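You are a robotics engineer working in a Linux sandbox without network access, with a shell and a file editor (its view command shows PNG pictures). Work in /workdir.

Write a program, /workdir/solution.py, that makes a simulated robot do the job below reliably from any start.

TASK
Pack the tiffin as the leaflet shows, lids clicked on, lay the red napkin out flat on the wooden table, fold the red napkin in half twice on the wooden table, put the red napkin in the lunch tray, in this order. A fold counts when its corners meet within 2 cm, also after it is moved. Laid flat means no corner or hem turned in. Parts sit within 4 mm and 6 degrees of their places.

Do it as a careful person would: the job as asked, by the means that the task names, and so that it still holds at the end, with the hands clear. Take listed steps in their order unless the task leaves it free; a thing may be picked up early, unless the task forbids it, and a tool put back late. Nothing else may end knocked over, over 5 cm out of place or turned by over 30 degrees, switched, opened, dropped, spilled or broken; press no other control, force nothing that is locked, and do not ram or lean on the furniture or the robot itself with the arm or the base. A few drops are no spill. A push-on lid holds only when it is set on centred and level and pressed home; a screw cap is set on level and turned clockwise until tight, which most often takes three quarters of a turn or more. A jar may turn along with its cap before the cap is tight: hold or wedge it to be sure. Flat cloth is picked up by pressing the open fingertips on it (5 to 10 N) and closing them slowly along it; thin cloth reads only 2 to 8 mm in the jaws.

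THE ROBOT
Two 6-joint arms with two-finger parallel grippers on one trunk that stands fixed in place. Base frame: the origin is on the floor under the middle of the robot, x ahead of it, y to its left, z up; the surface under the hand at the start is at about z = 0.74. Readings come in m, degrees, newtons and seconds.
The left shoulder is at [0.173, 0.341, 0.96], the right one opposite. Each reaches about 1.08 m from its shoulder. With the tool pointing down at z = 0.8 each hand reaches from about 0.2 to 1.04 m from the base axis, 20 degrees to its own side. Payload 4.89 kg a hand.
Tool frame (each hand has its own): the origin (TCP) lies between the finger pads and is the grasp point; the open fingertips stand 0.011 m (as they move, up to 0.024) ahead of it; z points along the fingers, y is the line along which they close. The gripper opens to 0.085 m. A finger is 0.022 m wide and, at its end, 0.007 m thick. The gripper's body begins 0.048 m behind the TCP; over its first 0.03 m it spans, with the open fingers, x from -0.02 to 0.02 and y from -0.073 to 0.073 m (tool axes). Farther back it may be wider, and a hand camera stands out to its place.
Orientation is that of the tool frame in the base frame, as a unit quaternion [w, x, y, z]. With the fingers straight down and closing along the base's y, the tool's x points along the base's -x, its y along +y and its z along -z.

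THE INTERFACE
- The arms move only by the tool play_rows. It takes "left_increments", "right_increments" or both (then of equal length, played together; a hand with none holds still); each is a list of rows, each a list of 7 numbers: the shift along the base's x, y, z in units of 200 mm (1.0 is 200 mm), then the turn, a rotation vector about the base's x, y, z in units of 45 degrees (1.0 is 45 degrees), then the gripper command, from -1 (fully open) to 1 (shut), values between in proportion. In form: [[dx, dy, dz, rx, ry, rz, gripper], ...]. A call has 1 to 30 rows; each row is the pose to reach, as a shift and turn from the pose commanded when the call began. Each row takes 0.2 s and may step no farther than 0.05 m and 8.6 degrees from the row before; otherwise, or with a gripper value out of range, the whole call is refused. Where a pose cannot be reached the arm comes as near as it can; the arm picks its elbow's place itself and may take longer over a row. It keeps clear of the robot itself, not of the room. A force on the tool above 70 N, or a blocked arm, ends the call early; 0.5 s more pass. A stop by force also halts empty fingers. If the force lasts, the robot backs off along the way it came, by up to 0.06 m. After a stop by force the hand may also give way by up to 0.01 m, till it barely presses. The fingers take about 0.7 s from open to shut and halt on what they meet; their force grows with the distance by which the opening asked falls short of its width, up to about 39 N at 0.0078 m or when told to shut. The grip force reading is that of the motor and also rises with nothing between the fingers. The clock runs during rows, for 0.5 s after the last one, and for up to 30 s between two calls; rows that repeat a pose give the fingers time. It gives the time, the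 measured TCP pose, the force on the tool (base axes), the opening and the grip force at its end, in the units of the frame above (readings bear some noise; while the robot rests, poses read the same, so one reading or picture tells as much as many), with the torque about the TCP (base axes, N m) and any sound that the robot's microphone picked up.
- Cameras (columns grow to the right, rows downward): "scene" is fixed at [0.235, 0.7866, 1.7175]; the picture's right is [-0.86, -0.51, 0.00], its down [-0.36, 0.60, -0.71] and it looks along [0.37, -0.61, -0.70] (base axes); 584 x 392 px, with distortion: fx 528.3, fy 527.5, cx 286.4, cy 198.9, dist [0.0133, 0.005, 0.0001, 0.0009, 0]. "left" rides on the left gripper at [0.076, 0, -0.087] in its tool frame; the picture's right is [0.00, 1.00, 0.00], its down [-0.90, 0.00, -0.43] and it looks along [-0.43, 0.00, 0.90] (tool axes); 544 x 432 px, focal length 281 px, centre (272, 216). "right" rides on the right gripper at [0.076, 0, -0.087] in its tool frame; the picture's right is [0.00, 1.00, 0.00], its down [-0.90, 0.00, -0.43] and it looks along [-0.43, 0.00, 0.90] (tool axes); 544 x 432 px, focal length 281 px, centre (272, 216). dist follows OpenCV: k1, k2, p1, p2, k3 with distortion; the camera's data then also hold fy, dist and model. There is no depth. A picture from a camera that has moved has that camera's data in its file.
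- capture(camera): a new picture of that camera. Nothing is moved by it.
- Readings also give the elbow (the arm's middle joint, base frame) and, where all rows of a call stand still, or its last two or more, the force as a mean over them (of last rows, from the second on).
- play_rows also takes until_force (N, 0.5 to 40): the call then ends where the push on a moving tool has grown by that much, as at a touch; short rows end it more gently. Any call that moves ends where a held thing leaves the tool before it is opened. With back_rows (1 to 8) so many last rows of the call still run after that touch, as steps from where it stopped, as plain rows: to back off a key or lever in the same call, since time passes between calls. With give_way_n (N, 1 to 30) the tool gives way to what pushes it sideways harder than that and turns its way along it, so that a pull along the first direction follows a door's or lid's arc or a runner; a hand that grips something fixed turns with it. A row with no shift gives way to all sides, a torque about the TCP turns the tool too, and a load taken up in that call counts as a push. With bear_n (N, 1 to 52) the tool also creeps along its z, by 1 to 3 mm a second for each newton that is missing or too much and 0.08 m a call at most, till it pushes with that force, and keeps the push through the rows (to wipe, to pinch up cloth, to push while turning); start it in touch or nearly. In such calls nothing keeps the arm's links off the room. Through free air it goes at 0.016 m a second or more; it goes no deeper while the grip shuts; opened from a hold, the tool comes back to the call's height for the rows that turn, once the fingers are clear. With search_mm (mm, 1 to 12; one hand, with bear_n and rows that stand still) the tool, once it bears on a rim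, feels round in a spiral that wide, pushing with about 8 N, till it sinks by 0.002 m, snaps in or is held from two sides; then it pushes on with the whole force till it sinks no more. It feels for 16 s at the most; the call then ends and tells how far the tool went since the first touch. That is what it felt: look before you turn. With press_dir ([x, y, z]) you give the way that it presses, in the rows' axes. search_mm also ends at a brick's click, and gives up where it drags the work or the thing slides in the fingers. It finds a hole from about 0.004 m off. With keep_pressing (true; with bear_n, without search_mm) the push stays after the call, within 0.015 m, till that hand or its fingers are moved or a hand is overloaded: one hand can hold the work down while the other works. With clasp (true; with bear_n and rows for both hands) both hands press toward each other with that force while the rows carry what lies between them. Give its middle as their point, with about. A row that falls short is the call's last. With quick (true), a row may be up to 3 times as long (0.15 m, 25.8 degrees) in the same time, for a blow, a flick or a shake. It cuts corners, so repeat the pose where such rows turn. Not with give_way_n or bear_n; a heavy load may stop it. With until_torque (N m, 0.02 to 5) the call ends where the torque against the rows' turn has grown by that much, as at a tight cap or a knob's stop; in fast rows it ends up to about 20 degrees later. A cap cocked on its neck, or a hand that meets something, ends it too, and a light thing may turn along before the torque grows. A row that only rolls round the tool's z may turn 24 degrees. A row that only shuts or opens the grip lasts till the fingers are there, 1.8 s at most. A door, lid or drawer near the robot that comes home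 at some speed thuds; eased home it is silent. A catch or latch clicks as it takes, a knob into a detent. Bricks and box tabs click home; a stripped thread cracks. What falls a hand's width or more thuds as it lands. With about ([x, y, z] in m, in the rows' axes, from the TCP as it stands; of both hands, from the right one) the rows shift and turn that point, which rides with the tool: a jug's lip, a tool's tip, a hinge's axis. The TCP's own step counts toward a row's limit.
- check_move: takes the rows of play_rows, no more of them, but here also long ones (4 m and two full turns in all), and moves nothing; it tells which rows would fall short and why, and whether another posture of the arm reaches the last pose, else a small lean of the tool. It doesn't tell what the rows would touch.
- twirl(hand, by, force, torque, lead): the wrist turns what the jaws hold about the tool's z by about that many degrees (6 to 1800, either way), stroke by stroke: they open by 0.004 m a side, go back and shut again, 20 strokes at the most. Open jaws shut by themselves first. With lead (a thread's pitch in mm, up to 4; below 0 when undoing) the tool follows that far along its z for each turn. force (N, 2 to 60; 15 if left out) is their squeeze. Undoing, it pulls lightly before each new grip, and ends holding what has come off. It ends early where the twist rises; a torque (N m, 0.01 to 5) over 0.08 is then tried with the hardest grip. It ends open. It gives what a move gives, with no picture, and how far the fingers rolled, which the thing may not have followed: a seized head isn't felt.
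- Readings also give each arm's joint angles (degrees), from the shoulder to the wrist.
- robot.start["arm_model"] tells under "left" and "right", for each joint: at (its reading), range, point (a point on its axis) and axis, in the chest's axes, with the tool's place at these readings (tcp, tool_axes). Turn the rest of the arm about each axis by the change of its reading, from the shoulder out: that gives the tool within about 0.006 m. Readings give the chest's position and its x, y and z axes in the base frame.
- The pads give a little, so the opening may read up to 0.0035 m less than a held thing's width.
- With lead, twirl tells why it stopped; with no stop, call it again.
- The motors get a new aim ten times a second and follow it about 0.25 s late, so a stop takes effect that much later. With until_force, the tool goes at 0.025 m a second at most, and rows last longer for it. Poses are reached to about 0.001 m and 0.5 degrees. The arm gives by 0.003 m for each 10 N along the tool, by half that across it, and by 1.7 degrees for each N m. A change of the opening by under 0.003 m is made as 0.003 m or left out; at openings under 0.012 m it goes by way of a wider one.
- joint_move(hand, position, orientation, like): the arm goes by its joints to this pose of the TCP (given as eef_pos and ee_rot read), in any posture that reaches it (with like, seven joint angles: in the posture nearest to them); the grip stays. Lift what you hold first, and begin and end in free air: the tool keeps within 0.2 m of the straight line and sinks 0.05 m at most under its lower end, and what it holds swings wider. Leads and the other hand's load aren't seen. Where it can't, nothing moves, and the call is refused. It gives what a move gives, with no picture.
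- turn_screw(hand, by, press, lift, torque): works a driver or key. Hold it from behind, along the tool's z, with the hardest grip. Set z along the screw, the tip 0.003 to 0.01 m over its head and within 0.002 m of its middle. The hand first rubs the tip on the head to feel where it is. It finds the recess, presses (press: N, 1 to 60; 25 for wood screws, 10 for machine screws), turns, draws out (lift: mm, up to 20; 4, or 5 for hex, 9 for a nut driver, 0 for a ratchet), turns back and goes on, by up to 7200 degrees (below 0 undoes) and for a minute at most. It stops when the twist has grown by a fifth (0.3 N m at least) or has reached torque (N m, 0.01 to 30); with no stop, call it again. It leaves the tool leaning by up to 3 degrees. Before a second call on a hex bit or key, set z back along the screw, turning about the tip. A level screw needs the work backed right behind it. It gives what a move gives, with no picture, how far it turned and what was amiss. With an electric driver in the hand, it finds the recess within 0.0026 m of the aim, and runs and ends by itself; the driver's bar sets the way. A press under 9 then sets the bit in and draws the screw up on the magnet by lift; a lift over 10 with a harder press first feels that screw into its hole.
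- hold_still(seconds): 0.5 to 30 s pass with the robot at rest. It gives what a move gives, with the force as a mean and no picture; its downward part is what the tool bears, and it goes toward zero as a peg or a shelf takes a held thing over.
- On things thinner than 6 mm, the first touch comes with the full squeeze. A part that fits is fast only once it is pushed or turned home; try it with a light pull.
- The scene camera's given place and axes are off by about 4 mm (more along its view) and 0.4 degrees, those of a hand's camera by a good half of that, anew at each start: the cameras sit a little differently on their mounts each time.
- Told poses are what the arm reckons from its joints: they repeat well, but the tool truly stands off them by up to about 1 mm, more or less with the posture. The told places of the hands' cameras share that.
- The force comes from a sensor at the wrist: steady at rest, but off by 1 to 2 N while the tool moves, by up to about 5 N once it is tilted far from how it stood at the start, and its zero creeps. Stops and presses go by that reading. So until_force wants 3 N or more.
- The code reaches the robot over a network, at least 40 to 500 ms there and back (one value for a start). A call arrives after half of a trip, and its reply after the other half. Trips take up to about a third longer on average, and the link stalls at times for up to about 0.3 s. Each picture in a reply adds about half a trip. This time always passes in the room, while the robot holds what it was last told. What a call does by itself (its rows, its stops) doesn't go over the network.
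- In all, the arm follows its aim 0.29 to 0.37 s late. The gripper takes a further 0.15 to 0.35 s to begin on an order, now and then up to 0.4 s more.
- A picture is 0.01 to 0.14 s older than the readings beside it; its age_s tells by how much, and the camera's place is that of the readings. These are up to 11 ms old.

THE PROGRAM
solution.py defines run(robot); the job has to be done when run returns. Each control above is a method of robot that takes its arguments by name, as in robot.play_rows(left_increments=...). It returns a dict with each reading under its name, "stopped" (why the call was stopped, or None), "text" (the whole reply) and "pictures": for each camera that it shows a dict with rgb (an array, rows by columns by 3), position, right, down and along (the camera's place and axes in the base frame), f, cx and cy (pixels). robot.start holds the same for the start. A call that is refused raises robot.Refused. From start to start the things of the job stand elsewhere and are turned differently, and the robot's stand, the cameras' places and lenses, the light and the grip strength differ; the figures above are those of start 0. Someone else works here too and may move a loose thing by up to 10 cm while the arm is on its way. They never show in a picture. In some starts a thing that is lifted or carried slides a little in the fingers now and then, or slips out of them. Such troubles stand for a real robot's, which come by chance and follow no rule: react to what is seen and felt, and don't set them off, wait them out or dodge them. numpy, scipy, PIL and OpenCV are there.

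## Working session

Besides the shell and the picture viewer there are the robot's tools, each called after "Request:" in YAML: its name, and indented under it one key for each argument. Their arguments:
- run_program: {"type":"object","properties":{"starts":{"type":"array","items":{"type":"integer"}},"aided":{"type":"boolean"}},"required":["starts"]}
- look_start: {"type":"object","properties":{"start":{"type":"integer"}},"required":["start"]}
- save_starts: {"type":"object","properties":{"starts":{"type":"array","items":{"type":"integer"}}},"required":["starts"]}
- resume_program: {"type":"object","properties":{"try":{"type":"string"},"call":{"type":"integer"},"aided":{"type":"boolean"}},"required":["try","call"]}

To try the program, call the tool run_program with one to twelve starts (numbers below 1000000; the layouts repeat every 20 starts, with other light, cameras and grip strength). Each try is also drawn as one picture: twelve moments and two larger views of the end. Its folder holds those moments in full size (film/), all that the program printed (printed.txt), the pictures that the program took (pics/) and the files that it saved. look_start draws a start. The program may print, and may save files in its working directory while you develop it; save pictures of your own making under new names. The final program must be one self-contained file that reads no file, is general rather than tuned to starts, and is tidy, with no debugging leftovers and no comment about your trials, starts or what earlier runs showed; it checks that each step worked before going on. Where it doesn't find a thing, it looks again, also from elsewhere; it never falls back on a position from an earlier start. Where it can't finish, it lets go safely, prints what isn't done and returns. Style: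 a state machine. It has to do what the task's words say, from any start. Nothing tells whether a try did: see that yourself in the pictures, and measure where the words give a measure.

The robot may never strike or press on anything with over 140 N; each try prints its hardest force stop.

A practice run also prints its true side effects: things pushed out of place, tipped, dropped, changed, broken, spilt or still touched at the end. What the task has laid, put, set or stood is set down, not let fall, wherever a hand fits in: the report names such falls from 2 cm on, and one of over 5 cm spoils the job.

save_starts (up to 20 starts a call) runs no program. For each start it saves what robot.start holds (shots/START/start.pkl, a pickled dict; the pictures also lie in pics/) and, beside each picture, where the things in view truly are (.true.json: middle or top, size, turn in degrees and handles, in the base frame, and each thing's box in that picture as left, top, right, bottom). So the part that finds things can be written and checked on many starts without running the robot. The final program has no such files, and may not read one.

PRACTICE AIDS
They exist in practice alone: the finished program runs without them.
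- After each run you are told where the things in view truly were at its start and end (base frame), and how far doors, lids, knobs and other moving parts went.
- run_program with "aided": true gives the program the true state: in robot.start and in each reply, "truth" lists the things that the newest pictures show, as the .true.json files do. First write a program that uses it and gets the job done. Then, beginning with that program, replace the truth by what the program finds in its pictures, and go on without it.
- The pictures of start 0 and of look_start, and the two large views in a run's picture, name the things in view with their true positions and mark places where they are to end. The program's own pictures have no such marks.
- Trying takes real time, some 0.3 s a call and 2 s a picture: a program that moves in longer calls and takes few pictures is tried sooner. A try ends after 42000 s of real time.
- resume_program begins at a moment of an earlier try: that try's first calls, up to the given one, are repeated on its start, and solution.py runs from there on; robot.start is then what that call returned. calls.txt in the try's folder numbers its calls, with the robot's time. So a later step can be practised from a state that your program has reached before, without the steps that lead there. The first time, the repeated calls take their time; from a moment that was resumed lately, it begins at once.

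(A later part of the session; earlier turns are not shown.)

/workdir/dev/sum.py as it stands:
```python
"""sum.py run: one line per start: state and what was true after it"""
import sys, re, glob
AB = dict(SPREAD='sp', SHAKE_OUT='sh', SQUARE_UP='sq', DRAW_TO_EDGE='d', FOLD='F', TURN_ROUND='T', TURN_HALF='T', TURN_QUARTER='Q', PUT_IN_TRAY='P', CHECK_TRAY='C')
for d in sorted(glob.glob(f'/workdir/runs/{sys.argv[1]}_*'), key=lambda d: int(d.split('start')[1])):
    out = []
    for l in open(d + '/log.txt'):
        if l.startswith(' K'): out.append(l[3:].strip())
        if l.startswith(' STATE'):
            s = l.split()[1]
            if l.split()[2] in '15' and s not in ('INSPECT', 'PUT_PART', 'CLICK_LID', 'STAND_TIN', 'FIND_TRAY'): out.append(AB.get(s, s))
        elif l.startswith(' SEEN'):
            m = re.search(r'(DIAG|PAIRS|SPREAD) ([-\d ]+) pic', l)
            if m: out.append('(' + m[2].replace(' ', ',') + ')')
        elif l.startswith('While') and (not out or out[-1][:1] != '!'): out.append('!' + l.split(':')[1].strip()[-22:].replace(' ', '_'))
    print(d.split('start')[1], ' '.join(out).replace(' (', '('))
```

Request:
run_program:
  starts: [52,53,54,55,56,57,58,59,60,63,85,170]
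  aided: true

```text
start 52: the program ran to its end; ended at 750 s after 441 calls; force stops 0; side effects: none; picture: runs/075_start52/film.png
truly, at the start (base frame, m): bottom tiffin tin middle [0.626, 0.319, 0.771], turned -90.0 degrees; mini mayo tub middle [0.482, 0.408, 0.76], turned -43.0 degrees; cooling ring middle [0.631, 0.451, 0.758], turned -90.0 degrees; cutlet tin middle [0.764, 0.319, 0.773], turned -90.0 degrees; white tub lid middle [0.526, 0.333, 0.755], turned -90.0 degrees; tiffin lid middle [0.764, 0.449, 0.765], turned -90.0 degrees; red napkin middle [0.684, 0.057, 0.754], its own corners [[0.851, 0.141, 0.741], [0.844, -0.038, 0.744], [0.519, -0.028, 0.741], [0.523, 0.137, 0.742]], 40% lying open; wooden table top [0.842, 0.055, 0.74], turned -90.0 degrees; lunch tray top [0.641, -0.273, 0.744], turned -90.0 degrees; lunch tray middle [0.641, -0.273, 0.749], turned -90.0 degrees; tiffin board middle [0.656, 0.383, 0.744], turned -90.0 degrees
truly, at the end (base frame, m): bottom tiffin tin middle [0.639, 0.321, 0.771], turned -89.0 degrees; mini mayo tub middle [0.638, 0.321, 0.766], turned 144.0 degrees; cooling ring middle [0.632, 0.451, 0.758], turned -90.0 degrees; cutlet tin middle [0.766, 0.32, 0.773], turned -90.0 degrees; white tub lid middle [0.639, 0.321, 0.779], turned -84.0 degrees; tiffin lid middle [0.765, 0.45, 0.765], turned -90.0 degrees; red napkin middle [0.684, 0.057, 0.754], its own corners [[0.851, 0.141, 0.741], [0.844, -0.038, 0.744], [0.519, -0.028, 0.741], [0.523, 0.137, 0.742]], 40% lying open; lunch tray top [0.641, -0.273, 0.744], turned -90.0 degrees; tiffin board middle [0.658, 0.384, 0.744], turned -90.0 degrees; lunch tray middle [0.641, -0.273, 0.749], turned -90.0 degrees; tiffin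 leaflet middle [1.031, 0.175, 0.873], turned -90.0 degrees
While putting a part in the tiffin: the mayo tub slipped out of the fingers
While putting a part in the tiffin: the mayo tub is not between the fingers
While putting a part in the tiffin: the mayo tub is not between the fingers
While putting a part in the tiffin: the pictures of the mayo tub do not agree
While putting a part in the tiffin: the pictures of the mayo tub do not agree
SEARCHED tub lid [-0.1  1.5 -0.8]
Not done: pack the tiffin, lay the napkin out flat, fold it once, fold it twice, put it in the tray

start 53: the program ran to its end; ended at 648 s after 378 calls; force stops 0; side effects: none; picture: runs/075_start53/film.png
truly, at the start (base frame, m): bottom tiffin tin middle [0.576, 0.219, 0.771], turned -90.0 degrees; mini mayo tub middle [0.432, 0.317, 0.76], turned -93.0 degrees; cooling ring middle [0.581, 0.351, 0.758], turned -90.0 degrees; cutlet tin middle [0.714, 0.219, 0.773], turned -90.0 degrees; white tub lid middle [0.464, 0.175, 0.755], turned -19.0 degrees; tiffin lid middle [0.714, 0.349, 0.765], turned -90.0 degrees; red napkin middle [0.634, -0.043, 0.754], its own corners [[0.801, 0.041, 0.741], [0.794, -0.139, 0.744], [0.469, -0.128, 0.741], [0.473, 0.037, 0.742]], 40% lying open; wooden table top [0.792, -0.045, 0.74], turned -90.0 degrees; lunch tray top [0.577, -0.374, 0.744], turned -90.0 degrees; lunch tray middle [0.577, -0.374, 0.749], turned -90.0 degrees; tiffin board middle [0.606, 0.283, 0.744], turned -90.0 degrees
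truly, at the end (base frame, m): bottom tiffin tin middle [0.606, 0.246, 0.771], turned -90.0 degrees; cutlet tin middle [0.606, 0.245, 0.812], turned -90.0 degrees; tiffin lid middle [0.606, 0.245, 0.847], turned -90.0 degrees; red napkin middle [0.575, -0.376, 0.746], its own corners [[0.496, -0.462, 0.748], [0.484, -0.462, 0.745], [0.487, -0.458, 0.746], [0.492, -0.457, 0.748]], 27% lying open; wooden table top [0.792, -0.045, 0.74], turned -90.0 degrees; lunch tray top [0.577, -0.374, 0.744], turned -90.0 degrees; lunch tray middle [0.577, -0.374, 0.749], turned -90.0 degrees; tiffin board middle [0.606, 0.283, 0.744], turned -90.0 degrees
While putting a part in the tiffin: the bottom tin no longer stands where it did

start 54: the program ran to its end; ended at 679 s after 340 calls; force stops 0; side effects: none; picture: runs/075_start54/film.png
truly, at the start (base frame, m): bottom tiffin tin middle [0.676, 0.269, 0.771], turned -90.0 degrees; mini mayo tub middle [0.549, 0.452, 0.762], turned -115.0 degrees; cooling ring middle [0.681, 0.401, 0.758], turned -90.0 degrees; cutlet tin middle [0.814, 0.269, 0.773], turned -90.0 degrees; white tub lid middle [0.582, 0.325, 0.755], turned 83.0 degrees; tiffin lid middle [0.814, 0.399, 0.765], turned -90.0 degrees; red napkin middle [0.734, 0.007, 0.754], its own corners [[0.901, 0.091, 0.741], [0.894, -0.089, 0.744], [0.569, -0.078, 0.741], [0.573, 0.087, 0.742]], 40% lying open; wooden table top [0.892, 0.005, 0.74], turned -90.0 degrees; lunch tray top [0.691, -0.323, 0.744], turned -90.0 degrees; tiffin board middle [0.706, 0.333, 0.744], turned -90.0 degrees; lunch tray middle [0.691, -0.323, 0.749], turned -90.0 degrees
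truly, at the end (base frame, m): bottom tiffin tin middle [0.677, 0.269, 0.771], turned -90.0 degrees; cutlet tin middle [0.677, 0.269, 0.812], turned -90.0 degrees; tiffin lid middle [0.677, 0.269, 0.847], turned -90.0 degrees; red napkin middle [0.688, -0.323, 0.746], its own corners [[0.609, -0.41, 0.747], [0.6, -0.408, 0.745], [0.6, -0.407, 0.746], [0.604, -0.407, 0.747]], 25% lying open; wooden table top [0.892, 0.005, 0.74], turned -90.0 degrees; lunch tray top [0.691, -0.323, 0.744], turned -90.0 degrees; lunch tray middle [0.691, -0.323, 0.749], turned -90.0 degrees; tiffin board middle [0.706, 0.333, 0.744], turned -90.0 degrees

start 55: the program ran to its end; ended at 607 s after 359 calls; force stops 0; side effects: none; picture: runs/075_start55/film.png
truly, at the start (base frame, m): bottom tiffin tin middle [0.576, 0.169, 0.771], turned -90.0 degrees; mini mayo tub middle [0.438, 0.098, 0.759], turned -68.0 degrees; cooling ring middle [0.581, 0.301, 0.758], turned -90.0 degrees; cutlet tin middle [0.714, 0.169, 0.773], turned -90.0 degrees; white tub lid middle [0.478, 0.334, 0.755], turned 176.0 degrees; tiffin lid middle [0.714, 0.299, 0.765], turned -90.0 degrees; red napkin middle [0.634, -0.093, 0.754], its own corners [[0.801, -0.009, 0.741], [0.794, -0.188, 0.744], [0.469, -0.178, 0.741], [0.473, -0.013, 0.742]], 40% lying open; wooden table top [0.793, -0.095, 0.74], turned -90.0 degrees; lunch tray top [0.591, -0.423, 0.744], turned -90.0 degrees; lunch tray middle [0.591, -0.423, 0.749], turned -90.0 degrees; tiffin board middle [0.606, 0.233, 0.744], turned -90.0 degrees
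truly, at the end (base frame, m): bottom tiffin tin middle [0.577, 0.169, 0.771], turned -90.0 degrees; cutlet tin middle [0.577, 0.169, 0.812], turned -90.0 degrees; tiffin lid middle [0.577, 0.169, 0.847], turned -90.0 degrees; red napkin middle [0.586, -0.429, 0.746], its own corners [[0.507, -0.516, 0.748], [0.497, -0.516, 0.745], [0.498, -0.509, 0.746], [0.503, -0.51, 0.748]], 25% lying open; wooden table top [0.793, -0.095, 0.74], turned -90.0 degrees; lunch tray top [0.591, -0.423, 0.744], turned -90.0 degrees; lunch tray middle [0.591, -0.423, 0.749], turned -90.0 degrees; tiffin board middle [0.606, 0.233, 0.744], turned -90.0 degrees

start 56: the program ran to its end; ended at 653 s after 357 calls; force stops 0; side effects: none; picture: runs/075_start56/film.png
truly, at the start (base frame, m): bottom tiffin tin middle [0.599, 0.126, 0.771], turned -49.0 degrees; mini mayo tub middle [0.543, 0.335, 0.762], turned -146.0 degrees; cooling ring middle [0.681, 0.301, 0.758], turned -90.0 degrees; cutlet tin middle [0.814, 0.169, 0.773], turned -90.0 degrees; white tub lid middle [0.556, 0.25, 0.755], turned 65.0 degrees; tiffin lid middle [0.814, 0.299, 0.765], turned -90.0 degrees; red napkin middle [0.734, -0.093, 0.754], its own corners [[0.901, -0.009, 0.741], [0.894, -0.188, 0.744], [0.569, -0.178, 0.741], [0.573, -0.013, 0.742]], 40% lying open; wooden table top [0.893, -0.095, 0.74], turned -90.0 degrees; lunch tray top [0.691, -0.423, 0.744], turned -90.0 degrees; lunch tray middle [0.691, -0.423, 0.749], turned -90.0 degrees; tiffin board middle [0.706, 0.233, 0.744], turned -90.0 degrees
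truly, at the end (base frame, m): bottom tiffin tin middle [0.637, 0.174, 0.771], turned -51.0 degrees; cutlet tin middle [0.637, 0.172, 0.812], turned -91.0 degrees; tiffin lid middle [0.637, 0.172, 0.847], turned -90.0 degrees; red napkin middle [0.691, -0.425, 0.746], its own corners [[0.607, -0.514, 0.748], [0.607, -0.511, 0.745], [0.605, -0.509, 0.745], [0.604, -0.51, 0.748]], 26% lying open; wooden table top [0.893, -0.095, 0.74], turned -90.0 degrees; lunch tray top [0.691, -0.423, 0.744], turned -90.0 degrees; lunch tray middle [0.691, -0.423, 0.749], turned -90.0 degrees; tiffin board middle [0.706, 0.233, 0.744], turned -90.0 degrees

start 57: the program ran to its end; ended at 651 s after 343 calls; force stops 0; side effects: none; picture: runs/075_start57/film.png
truly, at the start (base frame, m): bottom tiffin tin middle [0.676, 0.269, 0.771], turned -90.0 degrees; mini mayo tub middle [0.56, 0.361, 0.762], turned -123.0 degrees; cooling ring middle [0.681, 0.401, 0.758], turned -90.0 degrees; cutlet tin middle [0.814, 0.269, 0.773], turned -90.0 degrees; white tub lid middle [0.566, 0.259, 0.755], turned -45.0 degrees; tiffin lid middle [0.814, 0.399, 0.765], turned -90.0 degrees; red napkin middle [0.734, 0.007, 0.754], its own corners [[0.901, 0.091, 0.741], [0.894, -0.089, 0.744], [0.569, -0.078, 0.741], [0.573, 0.087, 0.742]], 40% lying open; wooden table top [0.892, 0.005, 0.74], turned -90.0 degrees; lunch tray top [0.691, -0.323, 0.744], turned -90.0 degrees; tiffin board middle [0.706, 0.333, 0.744], turned -90.0 degrees; lunch tray middle [0.691, -0.323, 0.749], turned -90.0 degrees
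truly, at the end (base frame, m): bottom tiffin tin middle [0.676, 0.269, 0.771], turned -90.0 degrees; cutlet tin middle [0.676, 0.268, 0.812], turned -90.0 degrees; tiffin lid middle [0.676, 0.268, 0.847], turned -90.0 degrees; red napkin middle [0.69, -0.324, 0.746], its own corners [[0.607, -0.41, 0.749], [0.603, -0.41, 0.745], [0.603, -0.41, 0.746], [0.606, -0.407, 0.748]], 25% lying open; wooden table top [0.892, 0.005, 0.74], turned -90.0 degrees; lunch tray top [0.691, -0.323, 0.744], turned -90.0 degrees; lunch tray middle [0.691, -0.323, 0.749], turned -90.0 degrees; tiffin board middle [0.706, 0.333, 0.744], turned -90.0 degrees

start 58: the program ran to its end; ended at 667 s after 356 calls; force stops 0; side effects: none; picture: runs/075_start58/film.png
truly, at the start (base frame, m): bottom tiffin tin middle [0.625, 0.214, 0.771], turned -91.0 degrees; mini mayo tub middle [0.501, 0.302, 0.762], turned 57.0 degrees; cooling ring middle [0.632, 0.346, 0.758], turned -91.0 degrees; cutlet tin middle [0.763, 0.212, 0.773], turned -91.0 degrees; white tub lid middle [0.488, 0.162, 0.752], turned -99.0 degrees; tiffin lid middle [0.765, 0.342, 0.765], turned -91.0 degrees; red napkin middle [0.684, -0.043, 0.754], its own corners [[0.851, 0.041, 0.741], [0.844, -0.139, 0.744], [0.519, -0.128, 0.741], [0.523, 0.037, 0.742]], 40% lying open; wooden table top [0.842, -0.045, 0.74], turned -90.0 degrees; lunch tray top [0.641, -0.373, 0.744], turned -90.0 degrees; lunch tray middle [0.641, -0.373, 0.749], turned -90.0 degrees; tiffin board middle [0.656, 0.277, 0.744], turned -91.0 degrees
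truly, at the end (base frame, m): bottom tiffin tin middle [0.626, 0.213, 0.771], turned -91.0 degrees; cutlet tin middle [0.626, 0.213, 0.812], turned -91.0 degrees; tiffin lid middle [0.626, 0.213, 0.847], turned -91.0 degrees; red napkin middle [0.638, -0.376, 0.746], its own corners [[0.557, -0.46, 0.748], [0.552, -0.464, 0.745], [0.552, -0.463, 0.746], [0.552, -0.459, 0.748]], 27% lying open; wooden table top [0.842, -0.045, 0.74], turned -90.0 degrees; lunch tray top [0.641, -0.373, 0.744], turned -90.0 degrees; lunch tray middle [0.641, -0.373, 0.749], turned -90.0 degrees; tiffin board middle [0.656, 0.277, 0.744], turned -91.0 degrees

start 59: the program ran to its end; ended at 633 s after 377 calls; force stops 0; side effects: none; picture: runs/075_start59/film.png
truly, at the start (base frame, m): bottom tiffin tin middle [0.576, 0.169, 0.771], turned -90.0 degrees; mini mayo tub middle [0.449, 0.321, 0.762], turned 167.0 degrees; cooling ring middle [0.581, 0.301, 0.758], turned -90.0 degrees; cutlet tin middle [0.714, 0.169, 0.773], turned -90.0 degrees; white tub lid middle [0.444, 0.11, 0.752], turned -18.0 degrees; tiffin lid middle [0.714, 0.299, 0.765], turned -90.0 degrees; red napkin middle [0.634, -0.093, 0.754], its own corners [[0.801, -0.009, 0.741], [0.794, -0.189, 0.744], [0.469, -0.178, 0.741], [0.473, -0.013, 0.742]], 40% lying open; wooden table top [0.792, -0.095, 0.74], turned -90.0 degrees; lunch tray top [0.591, -0.423, 0.744], turned -90.0 degrees; tiffin board middle [0.606, 0.233, 0.744], turned -90.0 degrees; lunch tray middle [0.591, -0.423, 0.749], turned -90.0 degrees
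truly, at the end (base frame, m): bottom tiffin tin middle [0.577, 0.169, 0.771], turned -90.0 degrees; cutlet tin middle [0.577, 0.169, 0.812], turned -90.0 degrees; tiffin lid middle [0.577, 0.169, 0.847], turned -90.0 degrees; red napkin middle [0.586, -0.427, 0.746], its own corners [[0.505, -0.515, 0.748], [0.499, -0.51, 0.745], [0.501, -0.512, 0.745], [0.502, -0.513, 0.747]], 27% lying open; wooden table top [0.792, -0.095, 0.74], turned -90.0 degrees; lunch tray top [0.591, -0.423, 0.744], turned -90.0 degrees; lunch tray middle [0.591, -0.423, 0.749], turned -90.0 degrees; tiffin board middle [0.606, 0.233, 0.744], turned -90.0 degrees

start 60: the program ran to its end; ended at 553 s after 341 calls; force stops 0; side effects: none; picture: runs/075_start60/film.png
truly, at the start (base frame, m): bottom tiffin tin middle [0.676, 0.269, 0.771], turned -90.0 degrees; mini mayo tub middle [0.575, 0.343, 0.762], turned 104.0 degrees; cooling ring middle [0.681, 0.401, 0.758], turned -90.0 degrees; cutlet tin middle [0.814, 0.269, 0.773], turned -90.0 degrees; white tub lid middle [0.556, 0.26, 0.755], turned -48.0 degrees; tiffin lid middle [0.814, 0.399, 0.765], turned -90.0 degrees; red napkin middle [0.734, 0.007, 0.754], its own corners [[0.901, 0.091, 0.741], [0.894, -0.089, 0.744], [0.569, -0.078, 0.741], [0.573, 0.087, 0.742]], 40% lying open; wooden table top [0.892, 0.005, 0.74], turned -90.0 degrees; lunch tray top [0.665, -0.324, 0.744], turned -89.0 degrees; tiffin board middle [0.706, 0.333, 0.744], turned -90.0 degrees; lunch tray middle [0.665, -0.324, 0.749], turned -89.0 degrees
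truly, at the end (base frame, m): red napkin middle [0.67, -0.327, 0.746], its own corners [[0.591, -0.415, 0.748], [0.583, -0.416, 0.745], [0.586, -0.414, 0.746], [0.585, -0.412, 0.748]], 26% lying open; wooden table top [0.892, 0.005, 0.74], turned -90.0 degrees; lunch tray top [0.665, -0.324, 0.744], turned -89.0 degrees; lunch tray middle [0.665, -0.324, 0.749], turned -89.0 degrees; tiffin board middle [0.706, 0.333, 0.744], turned -90.0 degrees

start 63: the program ran to its end; ended at 635 s after 358 calls; force stops 0; side effects: none; picture: runs/075_start63/film.png
truly, at the start (base frame, m): bottom tiffin tin middle [0.576, 0.169, 0.771], turned -90.0 degrees; mini mayo tub middle [0.46, 0.103, 0.76], turned 32.0 degrees; cooling ring middle [0.581, 0.301, 0.758], turned -90.0 degrees; cutlet tin middle [0.714, 0.169, 0.773], turned -90.0 degrees; white tub lid middle [0.443, 0.223, 0.755], turned 40.0 degrees; tiffin lid middle [0.714, 0.299, 0.765], turned -90.0 degrees; red napkin middle [0.634, -0.093, 0.754], its own corners [[0.801, -0.009, 0.741], [0.794, -0.188, 0.744], [0.469, -0.178, 0.741], [0.473, -0.013, 0.742]], 40% lying open; wooden table top [0.793, -0.095, 0.74], turned -90.0 degrees; lunch tray top [0.591, -0.423, 0.744], turned -90.0 degrees; tiffin board middle [0.606, 0.233, 0.744], turned -90.0 degrees; lunch tray middle [0.591, -0.423, 0.749], turned -90.0 degrees; tiffin leaflet middle [0.981, 0.025, 0.873], turned -90.0 degrees
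truly, at the end (base frame, m): bottom tiffin tin middle [0.577, 0.169, 0.771], turned -90.0 degrees; cutlet tin middle [0.577, 0.168, 0.812], turned -90.0 degrees; tiffin lid middle [0.577, 0.168, 0.847], turned -90.0 degrees; red napkin middle [0.587, -0.428, 0.746], its own corners [[0.507, -0.515, 0.748], [0.5, -0.516, 0.745], [0.5, -0.511, 0.746], [0.506, -0.513, 0.747]], 27% lying open; wooden table top [0.793, -0.095, 0.74], turned -90.0 degrees; lunch tray top [0.591, -0.423, 0.744], turned -90.0 degrees; lunch tray middle [0.591, -0.423, 0.749], turned -90.0 degrees; tiffin board middle [0.606, 0.233, 0.744], turned -90.0 degrees

start 85: the program ran to its end; ended at 611 s after 386 calls; force stops 0; side effects: none; picture: runs/075_start85/film.png
truly, at the start (base frame, m): bottom tiffin tin middle [0.726, 0.277, 0.771], turned -90.0 degrees; mini mayo tub middle [0.581, 0.424, 0.759], turned 161.0 degrees; cooling ring middle [0.731, 0.409, 0.758], turned -90.0 degrees; cutlet tin middle [0.864, 0.277, 0.773], turned -90.0 degrees; white tub lid middle [0.592, 0.307, 0.755], turned -14.0 degrees; tiffin lid middle [0.864, 0.407, 0.765], turned -90.0 degrees; red napkin middle [0.784, 0.007, 0.754], its own corners [[0.951, 0.091, 0.741], [0.944, -0.089, 0.744], [0.619, -0.078, 0.741], [0.623, 0.087, 0.742]], 40% lying open; wooden table top [0.942, 0.005, 0.74], turned -90.0 degrees; lunch tray top [0.741, -0.323, 0.744], turned -90.0 degrees; lunch tray middle [0.741, -0.323, 0.749], turned -90.0 degrees
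truly, at the end (base frame, m): bottom tiffin tin middle [0.727, 0.277, 0.771], turned -90.0 degrees; cutlet tin middle [0.727, 0.276, 0.812], turned -90.0 degrees; tiffin lid middle [0.727, 0.276, 0.847], turned -90.0 degrees; red napkin middle [0.761, -0.002, 0.741], its own corners [[0.622, 0.131, 0.741], [0.956, 0.026, 0.741], [0.951, 0.032, 0.741], [0.617, 0.131, 0.741]], 51% lying open; wooden table top [0.942, 0.005, 0.74], turned -90.0 degrees; lunch tray top [0.741, -0.323, 0.744], turned -90.0 degrees; lunch tray middle [0.741, -0.323, 0.749], turned -90.0 degrees; tiffin leaflet middle [1.131, 0.125, 0.873], turned -90.0 degrees; tiffin board middle [0.756, 0.341, 0.744], turned -90.0 degrees
While turning the halved napkin: a hand cannot get to where it should
While turning the halved napkin: a hand cannot get to where it should
While turning the halved napkin: a hand cannot get to where it should
While turning the halved napkin: a hand cannot get to where it should
While turning the halved napkin: a hand cannot get to where it should
While turning the halved napkin: a hand cannot get to where it should
While turning the halved napkin: a hand cannot get to where it should
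While turning the halved napkin: a hand cannot get to where it should
While turning the halved napkin: a hand cannot get to where it should
While turning the halved napkin: a hand cannot get to where it should
While turning the halved napkin: a hand cannot get to where it should
Not done: fold it twice, put it in the tray

start 170: the program ran to its end; ended at 638 s after 370 calls; force stops 0; side effects: none; picture: runs/075_start170/film.png
truly, at the start (base frame, m): bottom tiffin tin middle [0.607, 0.177, 0.768], turned 86.0 degrees; mini mayo tub middle [0.529, 0.447, 0.76], turned 50.0 degrees; cooling ring middle [0.679, 0.405, 0.758], turned -89.0 degrees; cutlet tin middle [0.813, 0.274, 0.773], turned -89.0 degrees; white tub lid middle [0.575, 0.286, 0.755], turned -89.0 degrees; tiffin lid middle [0.812, 0.404, 0.765], turned -89.0 degrees; red napkin middle [0.734, 0.007, 0.754], its own corners [[0.901, 0.091, 0.741], [0.894, -0.089, 0.744], [0.569, -0.078, 0.741], [0.573, 0.087, 0.742]], 40% lying open; wooden table top [0.892, 0.005, 0.74], turned -90.0 degrees; lunch tray top [0.691, -0.323, 0.744], turned -90.0 degrees; tiffin board middle [0.705, 0.337, 0.744], turned -89.0 degrees; lunch tray middle [0.691, -0.323, 0.749], turned -90.0 degrees
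truly, at the end (base frame, m): bottom tiffin tin middle [0.68, 0.276, 0.771], turned 87.0 degrees; cutlet tin middle [0.679, 0.277, 0.812], turned -90.0 degrees; tiffin lid middle [0.679, 0.277, 0.847], turned -89.0 degrees; red napkin middle [0.692, -0.326, 0.747], its own corners [[0.609, -0.416, 0.748], [0.606, -0.412, 0.745], [0.605, -0.406, 0.745], [0.606, -0.41, 0.748]], 27% lying open; wooden table top [0.892, 0.005, 0.74], turned -90.0 degrees; lunch tray top [0.691, -0.323, 0.744], turned -90.0 degrees; lunch tray middle [0.691, -0.323, 0.749], turned -90.0 degrees; tiffin board middle [0.705, 0.337, 0.744], turned -89.0 degrees
```

```bash
cd /workdir; python3 dev/sum.py 075; grep -E "measure|While|STATE|hold|short" runs/075_start52/log.txt | cut -c1-130 | head -60; awk '/STATE TURN_HALF/{n++} n>=1&&n<=2' runs/075_start85/log.txt | cut -c1-175 | head -64
```

```text
52 s1 !ped_out_of_the_fingers
53 s2 !er_stands_where_it_did(6) sp(11) sh(13) sq(1) d(2) F(2,3) T(4,2) d(4,3) F(6) Q(6) d(8) P C(12)
54 s1(6) sp(11) sh(15) sq(1) d(3) F(3,3) T(2,3) d(3,2) F(8) Q(8) d(12) P C(10)
55 s2(7) sp(10) sh(15) sq(-1) d(-0) F(5,9) T(5,8) d(5,9) F(11) Q(10) d(12) P C(12)
56 s1(7) sp(8) sh(9) sq(3) d(5) F(2,4) T(2,4) d(2,4) F(6) Q(6) d(7) P C(6)
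57 s2(6) sp(9) sh(11) sq(4) d(3) F(2,2) T(3,2) d(3,1) F(5) Q(4) d(8) P C(6)
58 s2(6) sp(7) sh(10) sq(-0) d(-0) F(3,2) T(2,2) d(2,2) F(6) Q(6) d(7) P C(7)
59 s1(6) sp(4) sh(11) sq(2) d(2) F(1,4) T(1,3) d(1,4) F(5) Q(6) d(6) P C(8)
60 s2(6) sp(9) sh(13) sq(-0) d(-1) F(1,3) T(1,2) d(1,2) F(5) Q(5) d(6) P C(9)
63 s1(7) sp(2) sh(11) sq(-1) d(-1) F(2,6) T(2,5) d(3,6) F(6) Q(5) d(7) P C(8)
85 s1(6) sp(8) sh(11) sq(-4) d(-5) F(5,7) T(5,8) T !get_to_where_it_should(5,8) T !get_to_where_it_should(5,8) T !get_to_where_it_should(5,8) T !get_to_where_it_should(5,8) T !get_to_where_it_should(5,8) T !get_to_where_it_should(5,8) T !get_to_where_it_should(5,8) T !get_to_where_it_should(5,8) T !get_to_where_it_should(5,8) T !get_to_where_it_should(5,8) T !get_to_where_it_should(5,8)
170 s2(6) sp(7) sh(15) sq(2) d(3) F(4,6) T(5,7) d(3,6) F(11) Q(10) d(11) P C(11)
 STATE SURVEY 0 0.0 call 0
 STATE CALIBRATE 0 14.6 call 7
 STATE STAND_TIN 0 25.5 call 13
  measure bottom tin [626.  319.4 794.2] tilt 0.2 share 0.87 ERR [0.1 0.4 0.2] truetilt 0
 STATE PUT_PART 0 33.1 call 17
  measure mayo tub [477.9 408.3 770.4] tilt 18.8 share 1.00 ERR [ 0.4  0.9 -2.8] truetilt 19
 STATE PUT_PART 0 61.1 call 31
  measure mayo tub [544.7 402.9 773.7] tilt 0.5 share 1.00 ERR [-0.2 -0.1 -2.3] truetilt 0
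While putting a part in the tiffin: the mayo tub slipped out of the fingers
 STATE STAND_TIN 0 81.0 call 44
  measure bottom tin [626.6 318.6 794.2] tilt 0.1 share 0.74 ERR [-0.4  0.6  0.2] truetilt 0
 STATE PUT_PART 0 98.6 call 54
  measure mayo tub [636.4 310.2 785.7] tilt 9.2 share 0.50 ERR [ 1.1 -0.2 -4.1] truetilt 173
While putting a part in the tiffin: the mayo tub is not between the fingers
 STATE STAND_TIN 0 119.6 call 66
  measure bottom tin [626.6 318.5 794.2] tilt 0.2 share 0.74 ERR [-0.4  0.6  0.2] truetilt 0
 STATE PUT_PART 0 124.8 call 70
  measure mayo tub [636.4 309.6 784.1] tilt 14.6 share 0.87 ERR [ 2.5 -1.1 -5.4] truetilt 173
 STATE PUT_PART 0 152.4 call 83
  measure mayo tub [542.6 405.7 772.4] tilt 0.3 share 0.95 ERR [-0.4 -0.4 -3.6] truetilt 180
While putting a part in the tiffin: the mayo tub is not between the fingers
 STATE STAND_TIN 0 165.5 call 92
  measure bottom tin [626.5 318.5 794. ] tilt 0.3 share 0.86 ERR [-0.5  0.6  0. ] truetilt 0
 STATE PUT_PART 0 172.1 call 97
  measure mayo tub [542.8 405.5 772.2] tilt 0.6 share 0.67 ERR [-0.3 -0.4 -3.8] truetilt 180
  hold [ 2.6  1.3 -1.8] mayo tub [629.2 319.6 834.6] tilt 0.3 share 0.71 ERR [ 2.2  1.7 -5.4] truetilt 180
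   short -4.4 True
 STATE PUT_PART 0 201.8 call 113
  measure mayo tub [626.9 319.6 775.7] tilt 0.2 share 0.17 ERR [-0.  -0.5 -4.3] truetilt 180
While putting a part in the tiffin: the pictures of the mayo tub do not agree
 STATE STAND_TIN 0 210.5 call 119
  measure bottom tin [626.6 318.5 794.1] tilt 0.2 share 0.78 ERR [-0.3  0.4  0.1] truetilt 0
 STATE PUT_PART 0 217.6 call 123
  measure mayo tub [627.2 319.6 774.5] tilt 0.1 share 0.42 ERR [ 0.2 -0.4 -5.5] truetilt 180
While putting a part in the tiffin: the pictures of the mayo tub do not agree
 STATE STAND_TIN 0 227.2 call 128
  measure bottom tin [626.7 318.3 794. ] tilt 0.3 share 0.73 ERR [-0.3  0.5  0. ] truetilt 0
 STATE PUT_PART 0 234.3 call 132
  measure mayo tub [627.2 319.6 774.2] tilt 0.1 share 0.47 ERR [ 0.3 -0.4 -5.8] truetilt 180
 STATE PUT_PART 1 241.7 call 137
  measure tub lid [525.7 333.3 760.4] tilt 0.5 share 0.92 ERR [-0.3  0.3  0.2] truetilt 0
  hold [ 0.5  0.4 -0.6] tub lid [627.  317.8 819.1] tilt 0.7 share 0.89 ERR [ 0.1 -0.2 -0.1] truetilt 0
   short -1.3 True
 STATE PUT_PART 1 269.2 call 154
  measure tub lid [628.2 319.4 783.8] tilt 0.1 share 0.73 ERR [ 0.2  0.4 -0.4] truetilt 0
 STATE CLICK_LID 1 276.1 call 160
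  hold [-0.3  0.3  0.2] tub lid [627.1 318.4 820.4] tilt 0.1 share 0.95 ERR [-0.9  0.4  0.2] truetilt 0
   short -0.8 True
 STATE PUT_PART 1 309.9 call 180
  measure tub lid [627.9 319.6 784.6] tilt 0.1 share 0.80 ERR [-0.  -0.4  0.4] truetilt 0
 STATE CLICK_LID 1 317.5 call 186
  hold [-1.  -0.5 -0.1] tub lid [625.7 317.5 820.2] tilt 0.5 share 1.00 ERR [-0.3 -0.5  1. ] truetilt 0
   short -0.3 True
 STATE PUT_PART 1 351.9 call 206
  measure tub lid [629.6 319.6 784.2] tilt 0.1 share 0.78 ERR [ 0.6 -0.4 -0. ] truetilt 0
 STATE CLICK_LID 1 359.7 call 212
  hold [-0.7 -0.6 -0.1] tub lid [627.8 318.1 818.9] tilt 0.8 share 1.00 ERR [-0.3  0.1 -0.3] truetilt 0
   short -0.6 True
 STATE PUT_PART 1 394.7 call 232
  measure tub lid [628.5 320.  783.9] tilt 0.1 share 0.70 ERR [ 0.5 -0.  -0.3] truetilt 0
 STATE TURN_HALF 5 399.6 call 247
      t=403.3 l p=[0.7744, 0.1291, 0.9099] e=[-0.8 -1.6 -0.1] F=[0.2, -0.2, 0.0] g=0.014/0.0    
      t=403.3 r p=[0.8351, -0.1393, 0.91] e=[-0.1  0.   0. ] F=[-0.2, 0.2, -0.9] g=0.0136/0.0    
      t=405.4 l p=[0.7753, 0.1317, 0.7957] e=[0.1 1.  0.7] F=[-0.3, 0.5, 0.0] g=0.014/0.0    
      t=405.4 r p=[0.8347, -0.1397, 0.7952] e=[-0.5 -0.4  0.2] F=[-0.1, 0.1, -0.2] g=0.0136/0.1    
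  pic 67 left
  likeness 0.98 [ 1.2 -1.2]
      t=406.9 l p=[0.7758, 0.1321, 0.7715] e=[0.6 1.4 0.5] F=[0.1, -0.3, 0.2] g=0.014/0.1    
      t=406.9 r p=[0.8348, -0.1395, 0.7714] e=[-0.4 -0.2  0.4] F=[-0.3, 0.0, 0.2] g=0.0136/0.1    
      t=408.8 l p=[0.7763, 0.1321, 0.7655] e=[ 0.5  0.  -6. ] F=[-0.9, 0.7, 6.1] g=0.014/0.1 {'bear_n': 5}   
      t=408.8 r p=[0.8351, -0.1395, 0.7655] e=[-0.1 -0.2 -5.5] F=[-1.5, -0.2, 6.6] g=0.0136/0.1 {'bear_n': 5}   
      t=410.6 l p=[0.7338, 0.1197, 0.7654] e=[ 0.5 -0.4 -0.1] F=[1.1, 0.7, 3.3] g=0.014/0.0 {'bear_n': 5}   
      t=410.6 r p=[0.8596, -0.1262, 0.7654] e=[-0.4  0.5 -0.1] F=[-1.0, -0.5, 6.1] g=0.0136/0.0 {'bear_n': 5}   
      t=412.6 l p=[0.6952, 0.0996, 0.7655] e=[-0.   0.2  0.1] F=[1.1, 0.5, 5.8] g=0.014/0.0 {'bear_n': 5}   
      t=412.6 r p=[0.8805, -0.106, 0.7653] e=[ 0.4 -0.9 -0.1] F=[-0.6, -0.9, 4.2] g=0.0136/0.0 {'bear_n': 5}   
      t=414.5 l p=[0.6627, 0.0721, 0.7655] e=[-0.3 -0.2  0. ] F=[1.2, 1.3, 5.0] g=0.014/0.2 {'bear_n': 5}   
      t=414.5 r p=[0.8946, -0.0782, 0.7652] e=[-0.1 -0.3 -0.1] F=[-0.8, -1.3, 5.6] g=0.0136/0.0 {'bear_n': 5}   
      t=416.6 l p=[0.6377, 0.0398, 0.7653] e=[-0.7  0.  -0.2] F=[0.8, 1.2, 3.9] g=0.014/0.1 {'bear_n': 5}   
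      t=416.6 r p=[0.9011, -0.0451, 0.7653] e=[ 0.3 -0.   0.1] F=[0.2, -1.6, 5.7] g=0.0136/0.0 {'bear_n': 5}   
      t=417.9 l p=[0.6289, 0.0191, 0.7654] e=[ 6.5 14.5  0.1] F=[0.4, 1.3, 4.6] g=0.014/0.1 {'bear_n': 5}   REACH
      t=417.9 r p=[0.8982, -0.0253, 0.7654] e=[ -0.1 -16.2   0.1] F=[0.6, -1.6, 4.2] g=0.0136/0.0 {'bear_n': 5}   REACH
      t=419.0 l p=[0.6266, 0.0047, 0.7654] e=[ 3.6 21.2  0. ] F=[-0.2, 1.8, 4.6] g=0.014/0.7 {'bear_n': 5}   REACH
      t=419.0 r p=[0.8932, -0.015, 0.7652] e=[  7.2 -26.1  -0.2] F=[0.8, -1.7, 5.1] g=0.0136/0.0 {'bear_n': 5}   REACH
      t=420.1 l p=[0.6264, 0.0047, 0.7933] e=[ -0.2   0.  -32.1] F=[-0.1, 0.4, 0.0] g=0.014/0.0    REACH
      t=420.1 r p=[0.892, -0.0146, 0.7843] e=[ -1.2   0.4 -40.9] F=[-0.4, 0.4, -0.9] g=0.0136/0.0    REACH
      t=421.6 l p=[0.6258, 0.0049, 0.8256] e=[-0.8  0.2  0.2] F=[-0.2, 0.7, 0.1] g=0.014/0.0    REACH
      t=421.6 r p=[0.8905, -0.0158, 0.8182] e=[-2.7 -0.8 -7. ] F=[-1.0, 0.2, -1.2] g=0.0136/0.0    REACH
 STATE INSPECT 5 421.6 call 260
      t=422.7 l p=[0.6257, 0.005, 0.8676] e=[ -0.9   0.3 -42.4] F=[-0.4, -0.2, -0.1] g=0.014/0.1    REACH
      t=422.7 r p=[0.8892, -0.0166, 0.8412] e=[ -1.3  -0.8 -68.8] F=[0.8, 0.2, -0.9] g=0.0136/0.0    REACH
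      t=426.0 l p=[0.6904, 0.0034, 1.0136] e=[ 0.5 -0.5 -0. ] F=[-0.4, 0.0, 0.2] g=0.0851/0.1    
      t=426.0 r p=[0.6508, -0.4021, 1.0095] e=[-0.2 -0.2 -0.5] F=[0.2, 0.6, -1.4] g=0.0851/0.0    
  pic 68 left
      t=427.5 l p=[0.7737, 0.0038, 1.0132] e=[ 0.5 -0.1 -0.4] F=[0.1, -0.1, 0.1] g=0.0851/0.0    
  pic 69 left
 SEEN 404,30 349,-137 21,-35 67,134 share 0.500 skew -2 sides [176. 344. 176. 353.] dents [4. 2. 0. 4.] | TRUE 71,133,1 405,28,1 400,34,1 66,133,1 top 9 open 0.51 PAIRS 5 8 pi
 STATE TURN_HALF 5 427.5 call 265
      t=431.3 l p=[0.6242, 0.0068, 0.9103] e=[ 0.8 -0.3  0.3] F=[0.0, -0.2, 0.3] g=0.0136/0.1    REACH
      t=431.3 r p=[0.8811, -0.0419, 0.9158] e=[-18.  -26.7   5.8] F=[-0.2, 1.0, -0.5] g=0.014/0.0    REACH
      t=432.6 l p=[0.6247, 0.0066, 0.7946] e=[ 1.3 -0.5 -0.4] F=[-0.3, -0.4, 0.3] g=0.0136/0.1    REACH
      t=432.6 r p=[0.8911, -0.0255, 0.8347] e=[ -8.  -10.3  39.7] F=[-0.2, 0.2, -0.8] g=0.014/0.1    REACH
      t=433.5 l p=[0.6245, 0.007, 0.7949] e=[ 1.1 -0.1 -0.1] F=[-0.1, -0.2, 0.9] g=0.0136/0.0    REACH
      t=433.5 r p=[0.8919, -0.0227, 0.824] e=[-7.2 -7.5 29. ] F=[-0.2, 0.2, -0.9] g=0.014/0.1    REACH
      t=434.4 l p=[0.6244, 0.0069, 0.7949] e=[ 1.  -0.2 -0.1] F=[0.2, 0.0, 0.9] g=0.0136/0.0    REACH
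      t=434.4 r p=[0.8924, -0.0207, 0.8138] e=[-6.7 -5.5 18.8] F=[-0.6, 0.7, -1.1] g=0.014/0.1    REACH
While turning the halved napkin: a hand cannot get to where it should
      t=436.3 l p=[0.6244, 0.0069, 0.795] e=[ 1.  -0.2  0. ] F=[0.0, -0.1, 0.9] g=0.0299/0.1    
      t=436.3 r p=[0.8929, -0.0216, 0.8138] e=[ 0.5 -0.9  0. ] F=[-0.5, 0.8, -0.8] g=0.0297/0.1    
      t=437.6 l p=[0.6244, 0.0068, 0.8378] e=[  0.   -0.1 -72.2] F=[-0.2, 0.0, 0.3] g=0.0299/0.1    REACH
      t=437.6 r p=[0.891, -0.0219, 0.8377] e=[ -1.9  -0.3 -72.3] F=[0.0, 0.4, -0.9] g=0.0297/0.0    REACH
 STATE INSPECT 5 437.6 call 271
      t=438.7 l p=[0.6243, 0.0071, 0.8858] e=[ -0.1   0.3 -24.2] F=[-0.2, -0.3, -0.3] g=0.0299/0.1    REACH
      t=438.7 r p=[0.8892, -0.0234, 0.8614] e=[ -1.8  -1.5 -48.6] F=[-0.3, -0.2, -1.0] g=0.0297/0.0    REACH
      t=442.6 l p=[0.6896, 0.0036, 1.0139] e=[-0.3 -0.3  0.3] F=[-0.4, -0.4, 0.0] g=0.0851/0.1    
      t=442.6 r p=[0.6509, -0.4013, 1.0103] e=[-0.1  0.6  0.3] F=[-0.4, 0.4, -0.7] g=0.0851/0.1    
  pic 70 left
      t=444.0 l p=[0.7732, 0.0035, 1.014] e=[-0.  -0.4  0.4] F=[-0.1, -0.4, 0.1] g=0.0851/0.1    
  pic 71 left
 SEEN 404,30 348,-136 20,-35 67,135 share 0.499 skew -1 sides [176. 343. 176. 353.] dents [5. 2. 1. 4.] | TRUE 71,133,1 405,28,1 400,34,1 66,133,1 top 9 open 0.51 PAIRS 5 8 pi
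```

```bash
cd /workdir && grep -B8 -m1 "slipped out" runs/075_start52/log.txt | cut -c1-200;  grep -B5 "slipped out" runs/069_start10/log.txt | cut -c1-200; grep -B5 "slipped out" runs/063_start32/log.txt | cut -c1-200; grep -l "slipped out" runs/*/printed.txt runs/*/log.txt | xargs grep -h -H "slipped out" | cut -c1-120 | grep -v log.txt
```

```text
      t=69.0 l p=[0.5441, 0.4035, 0.8315] e=[-0.6  0.6  0.6] F=[0.2, 0.3, 0.4] g=0.0608/0.1    
      t=72.0 l p=[0.5442, 0.4036, 0.7816] e=[-0.5  0.7  0.7] F=[0.5, 0.5, 0.5] g=0.0608/0.1 {'until_force': 4.0}   
  pic 14 left
  follow [-0.4 -0.5  1. ] mayo tub [544.3 402.4 774.7] tilt 0.5 share 1.00 ERR [-0.6 -0.5 -1.3] truetilt 0
      t=74.6 l p=[0.5442, 0.4035, 0.7818] e=[-0.5  0.6  0.9] F=[0.3, 0.7, 0.6] g=0.0441/17.3    
      t=76.1 l p=[0.5439, 0.4031, 0.8449] e=[-0.8  0.2  0.8] F=[0.0, 0.5, -0.6] g=0.0441/17.5    
      t=78.0 l p=[0.6248, 0.3194, 0.8447] e=[-1.1  0.1  0.6] F=[0.0, 0.5, 0.2] g=0.0384/0.0    row 6 (left hand): the held thing left the tool; the commanded pose is now 
      t=79.0 l p=[0.626, 0.3188, 0.8444] e=[ 0.1 -0.5  0.3] F=[0.3, 0.6, 0.1] g=0.0388/0.0    
While putting a part in the tiffin: the mayo tub slipped out of the fingers
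  follow [-0.4 -0.4 -0.6] mayo tub [583.3 360.2 775.4] tilt 0.2 share 0.98 ERR [-1.7 -0.8 -0.6] truetilt 0
      t=110.8 l p=[0.5839, 0.3601, 0.7836] e=[ 0.2 -0.5  0.4] F=[-0.1, 0.1, 0.6] g=0.044/18.3    
      t=112.6 l p=[0.5839, 0.3603, 0.8442] e=[ 0.2 -0.3  0.6] F=[-0.7, 0.0, -1.2] g=0.044/18.2    
      t=114.5 l p=[0.6626, 0.289, 0.8442] e=[-16.3  14.8   0.6] F=[0.1, 0.5, 0.0] g=0.0396/0.0    row 6 (left hand): the held thing left the tool; the commanded pose is now 
      t=115.9 l p=[0.6784, 0.2739, 0.8438] e=[-0.5 -0.3  0.2] F=[-0.8, -0.2, -0.2] g=0.0396/0.0    
While putting a part in the tiffin: the mayo tub slipped out of the fingers
--
  follow [-0.2 -0.9 -1.2] mayo tub [595.4 335.6 772.3] tilt 0.3 share 0.48 ERR [-1.6 -1.4 -3.7] truetilt 180
      t=145.1 l p=[0.596, 0.3369, 0.7811] e=[0.5 0.4 0.4] F=[-0.3, -0.3, 0.7] g=0.044/18.6    
      t=146.9 l p=[0.5954, 0.3368, 0.8437] e=[-0.1  0.3  0.1] F=[-0.7, 0.0, -0.5] g=0.0436/17.9    
      t=148.9 l p=[0.6787, 0.2757, 0.8438] e=[-0.2  1.2  0.2] F=[0.3, 0.3, -0.1] g=0.0396/0.2    row 6 (left hand): the held thing left the tool; the commanded pose is now 
      t=150.1 l p=[0.6793, 0.2747, 0.8437] e=[0.4 0.2 0.1] F=[-0.2, 0.2, -0.5] g=0.0396/0.0    
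While putting a part in the tiffin: the mayo tub slipped out of the fingers
  follow [ 0.3 -0.2 -0.1] tiffin lid [764.1 449.5 756.4] tilt 0.2 share 0.98 ERR [0.  0.5 0.4] truetilt 0
      t=216.6 l p=[0.7635, 0.4498, 0.7911] e=[-0.3  0.  -0. ] F=[-0.7, -0.3, 0.1] g=0.0259/23.7    
      t=218.2 l p=[0.7634, 0.4497, 0.8894] e=[-0.4 -0.1 -0.8] F=[-0.3, -0.4, -0.6] g=0.0151/0.1    row 5 (left hand): the held thing left the tool; the commanded pose is now 
      t=219.2 l p=[0.7637, 0.4497, 0.89] e=[-0.1 -0.1 -0.2] F=[-0.4, -0.5, -0.6] g=0.0/19.0    
      t=221.3 l p=[0.6263, 0.4246, 0.8903] e=[0.  0.1 0.1] F=[0.0, -0.5, -0.2] g=0.0/19.6    
While putting a part in the tiffin: the tiffin lid slipped out of the fingers
runs/022_start28/printed.txt:pack the tiffin: the mayo tub slipped out of the fingers
runs/023_start0/printed.txt:pack the tiffin: the cutlet tin slipped out of the fingers
runs/063_start32/printed.txt:While putting a part in the tiffin: the tiffin lid slipped out of the fingers
runs/069_start10/printed.txt:While putting a part in the tiffin: the mayo tub slipped out of the fingers
runs/069_start10/printed.txt:While putting a part in the tiffin: the mayo tub slipped out of the fingers
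runs/074_start210/printed.txt:While putting a part in the tiffin: the tiffin lid slipped out of the fingers
runs/075_start52/printed.txt:While putting a part in the tiffin: the mayo tub slipped out of the fingers
```

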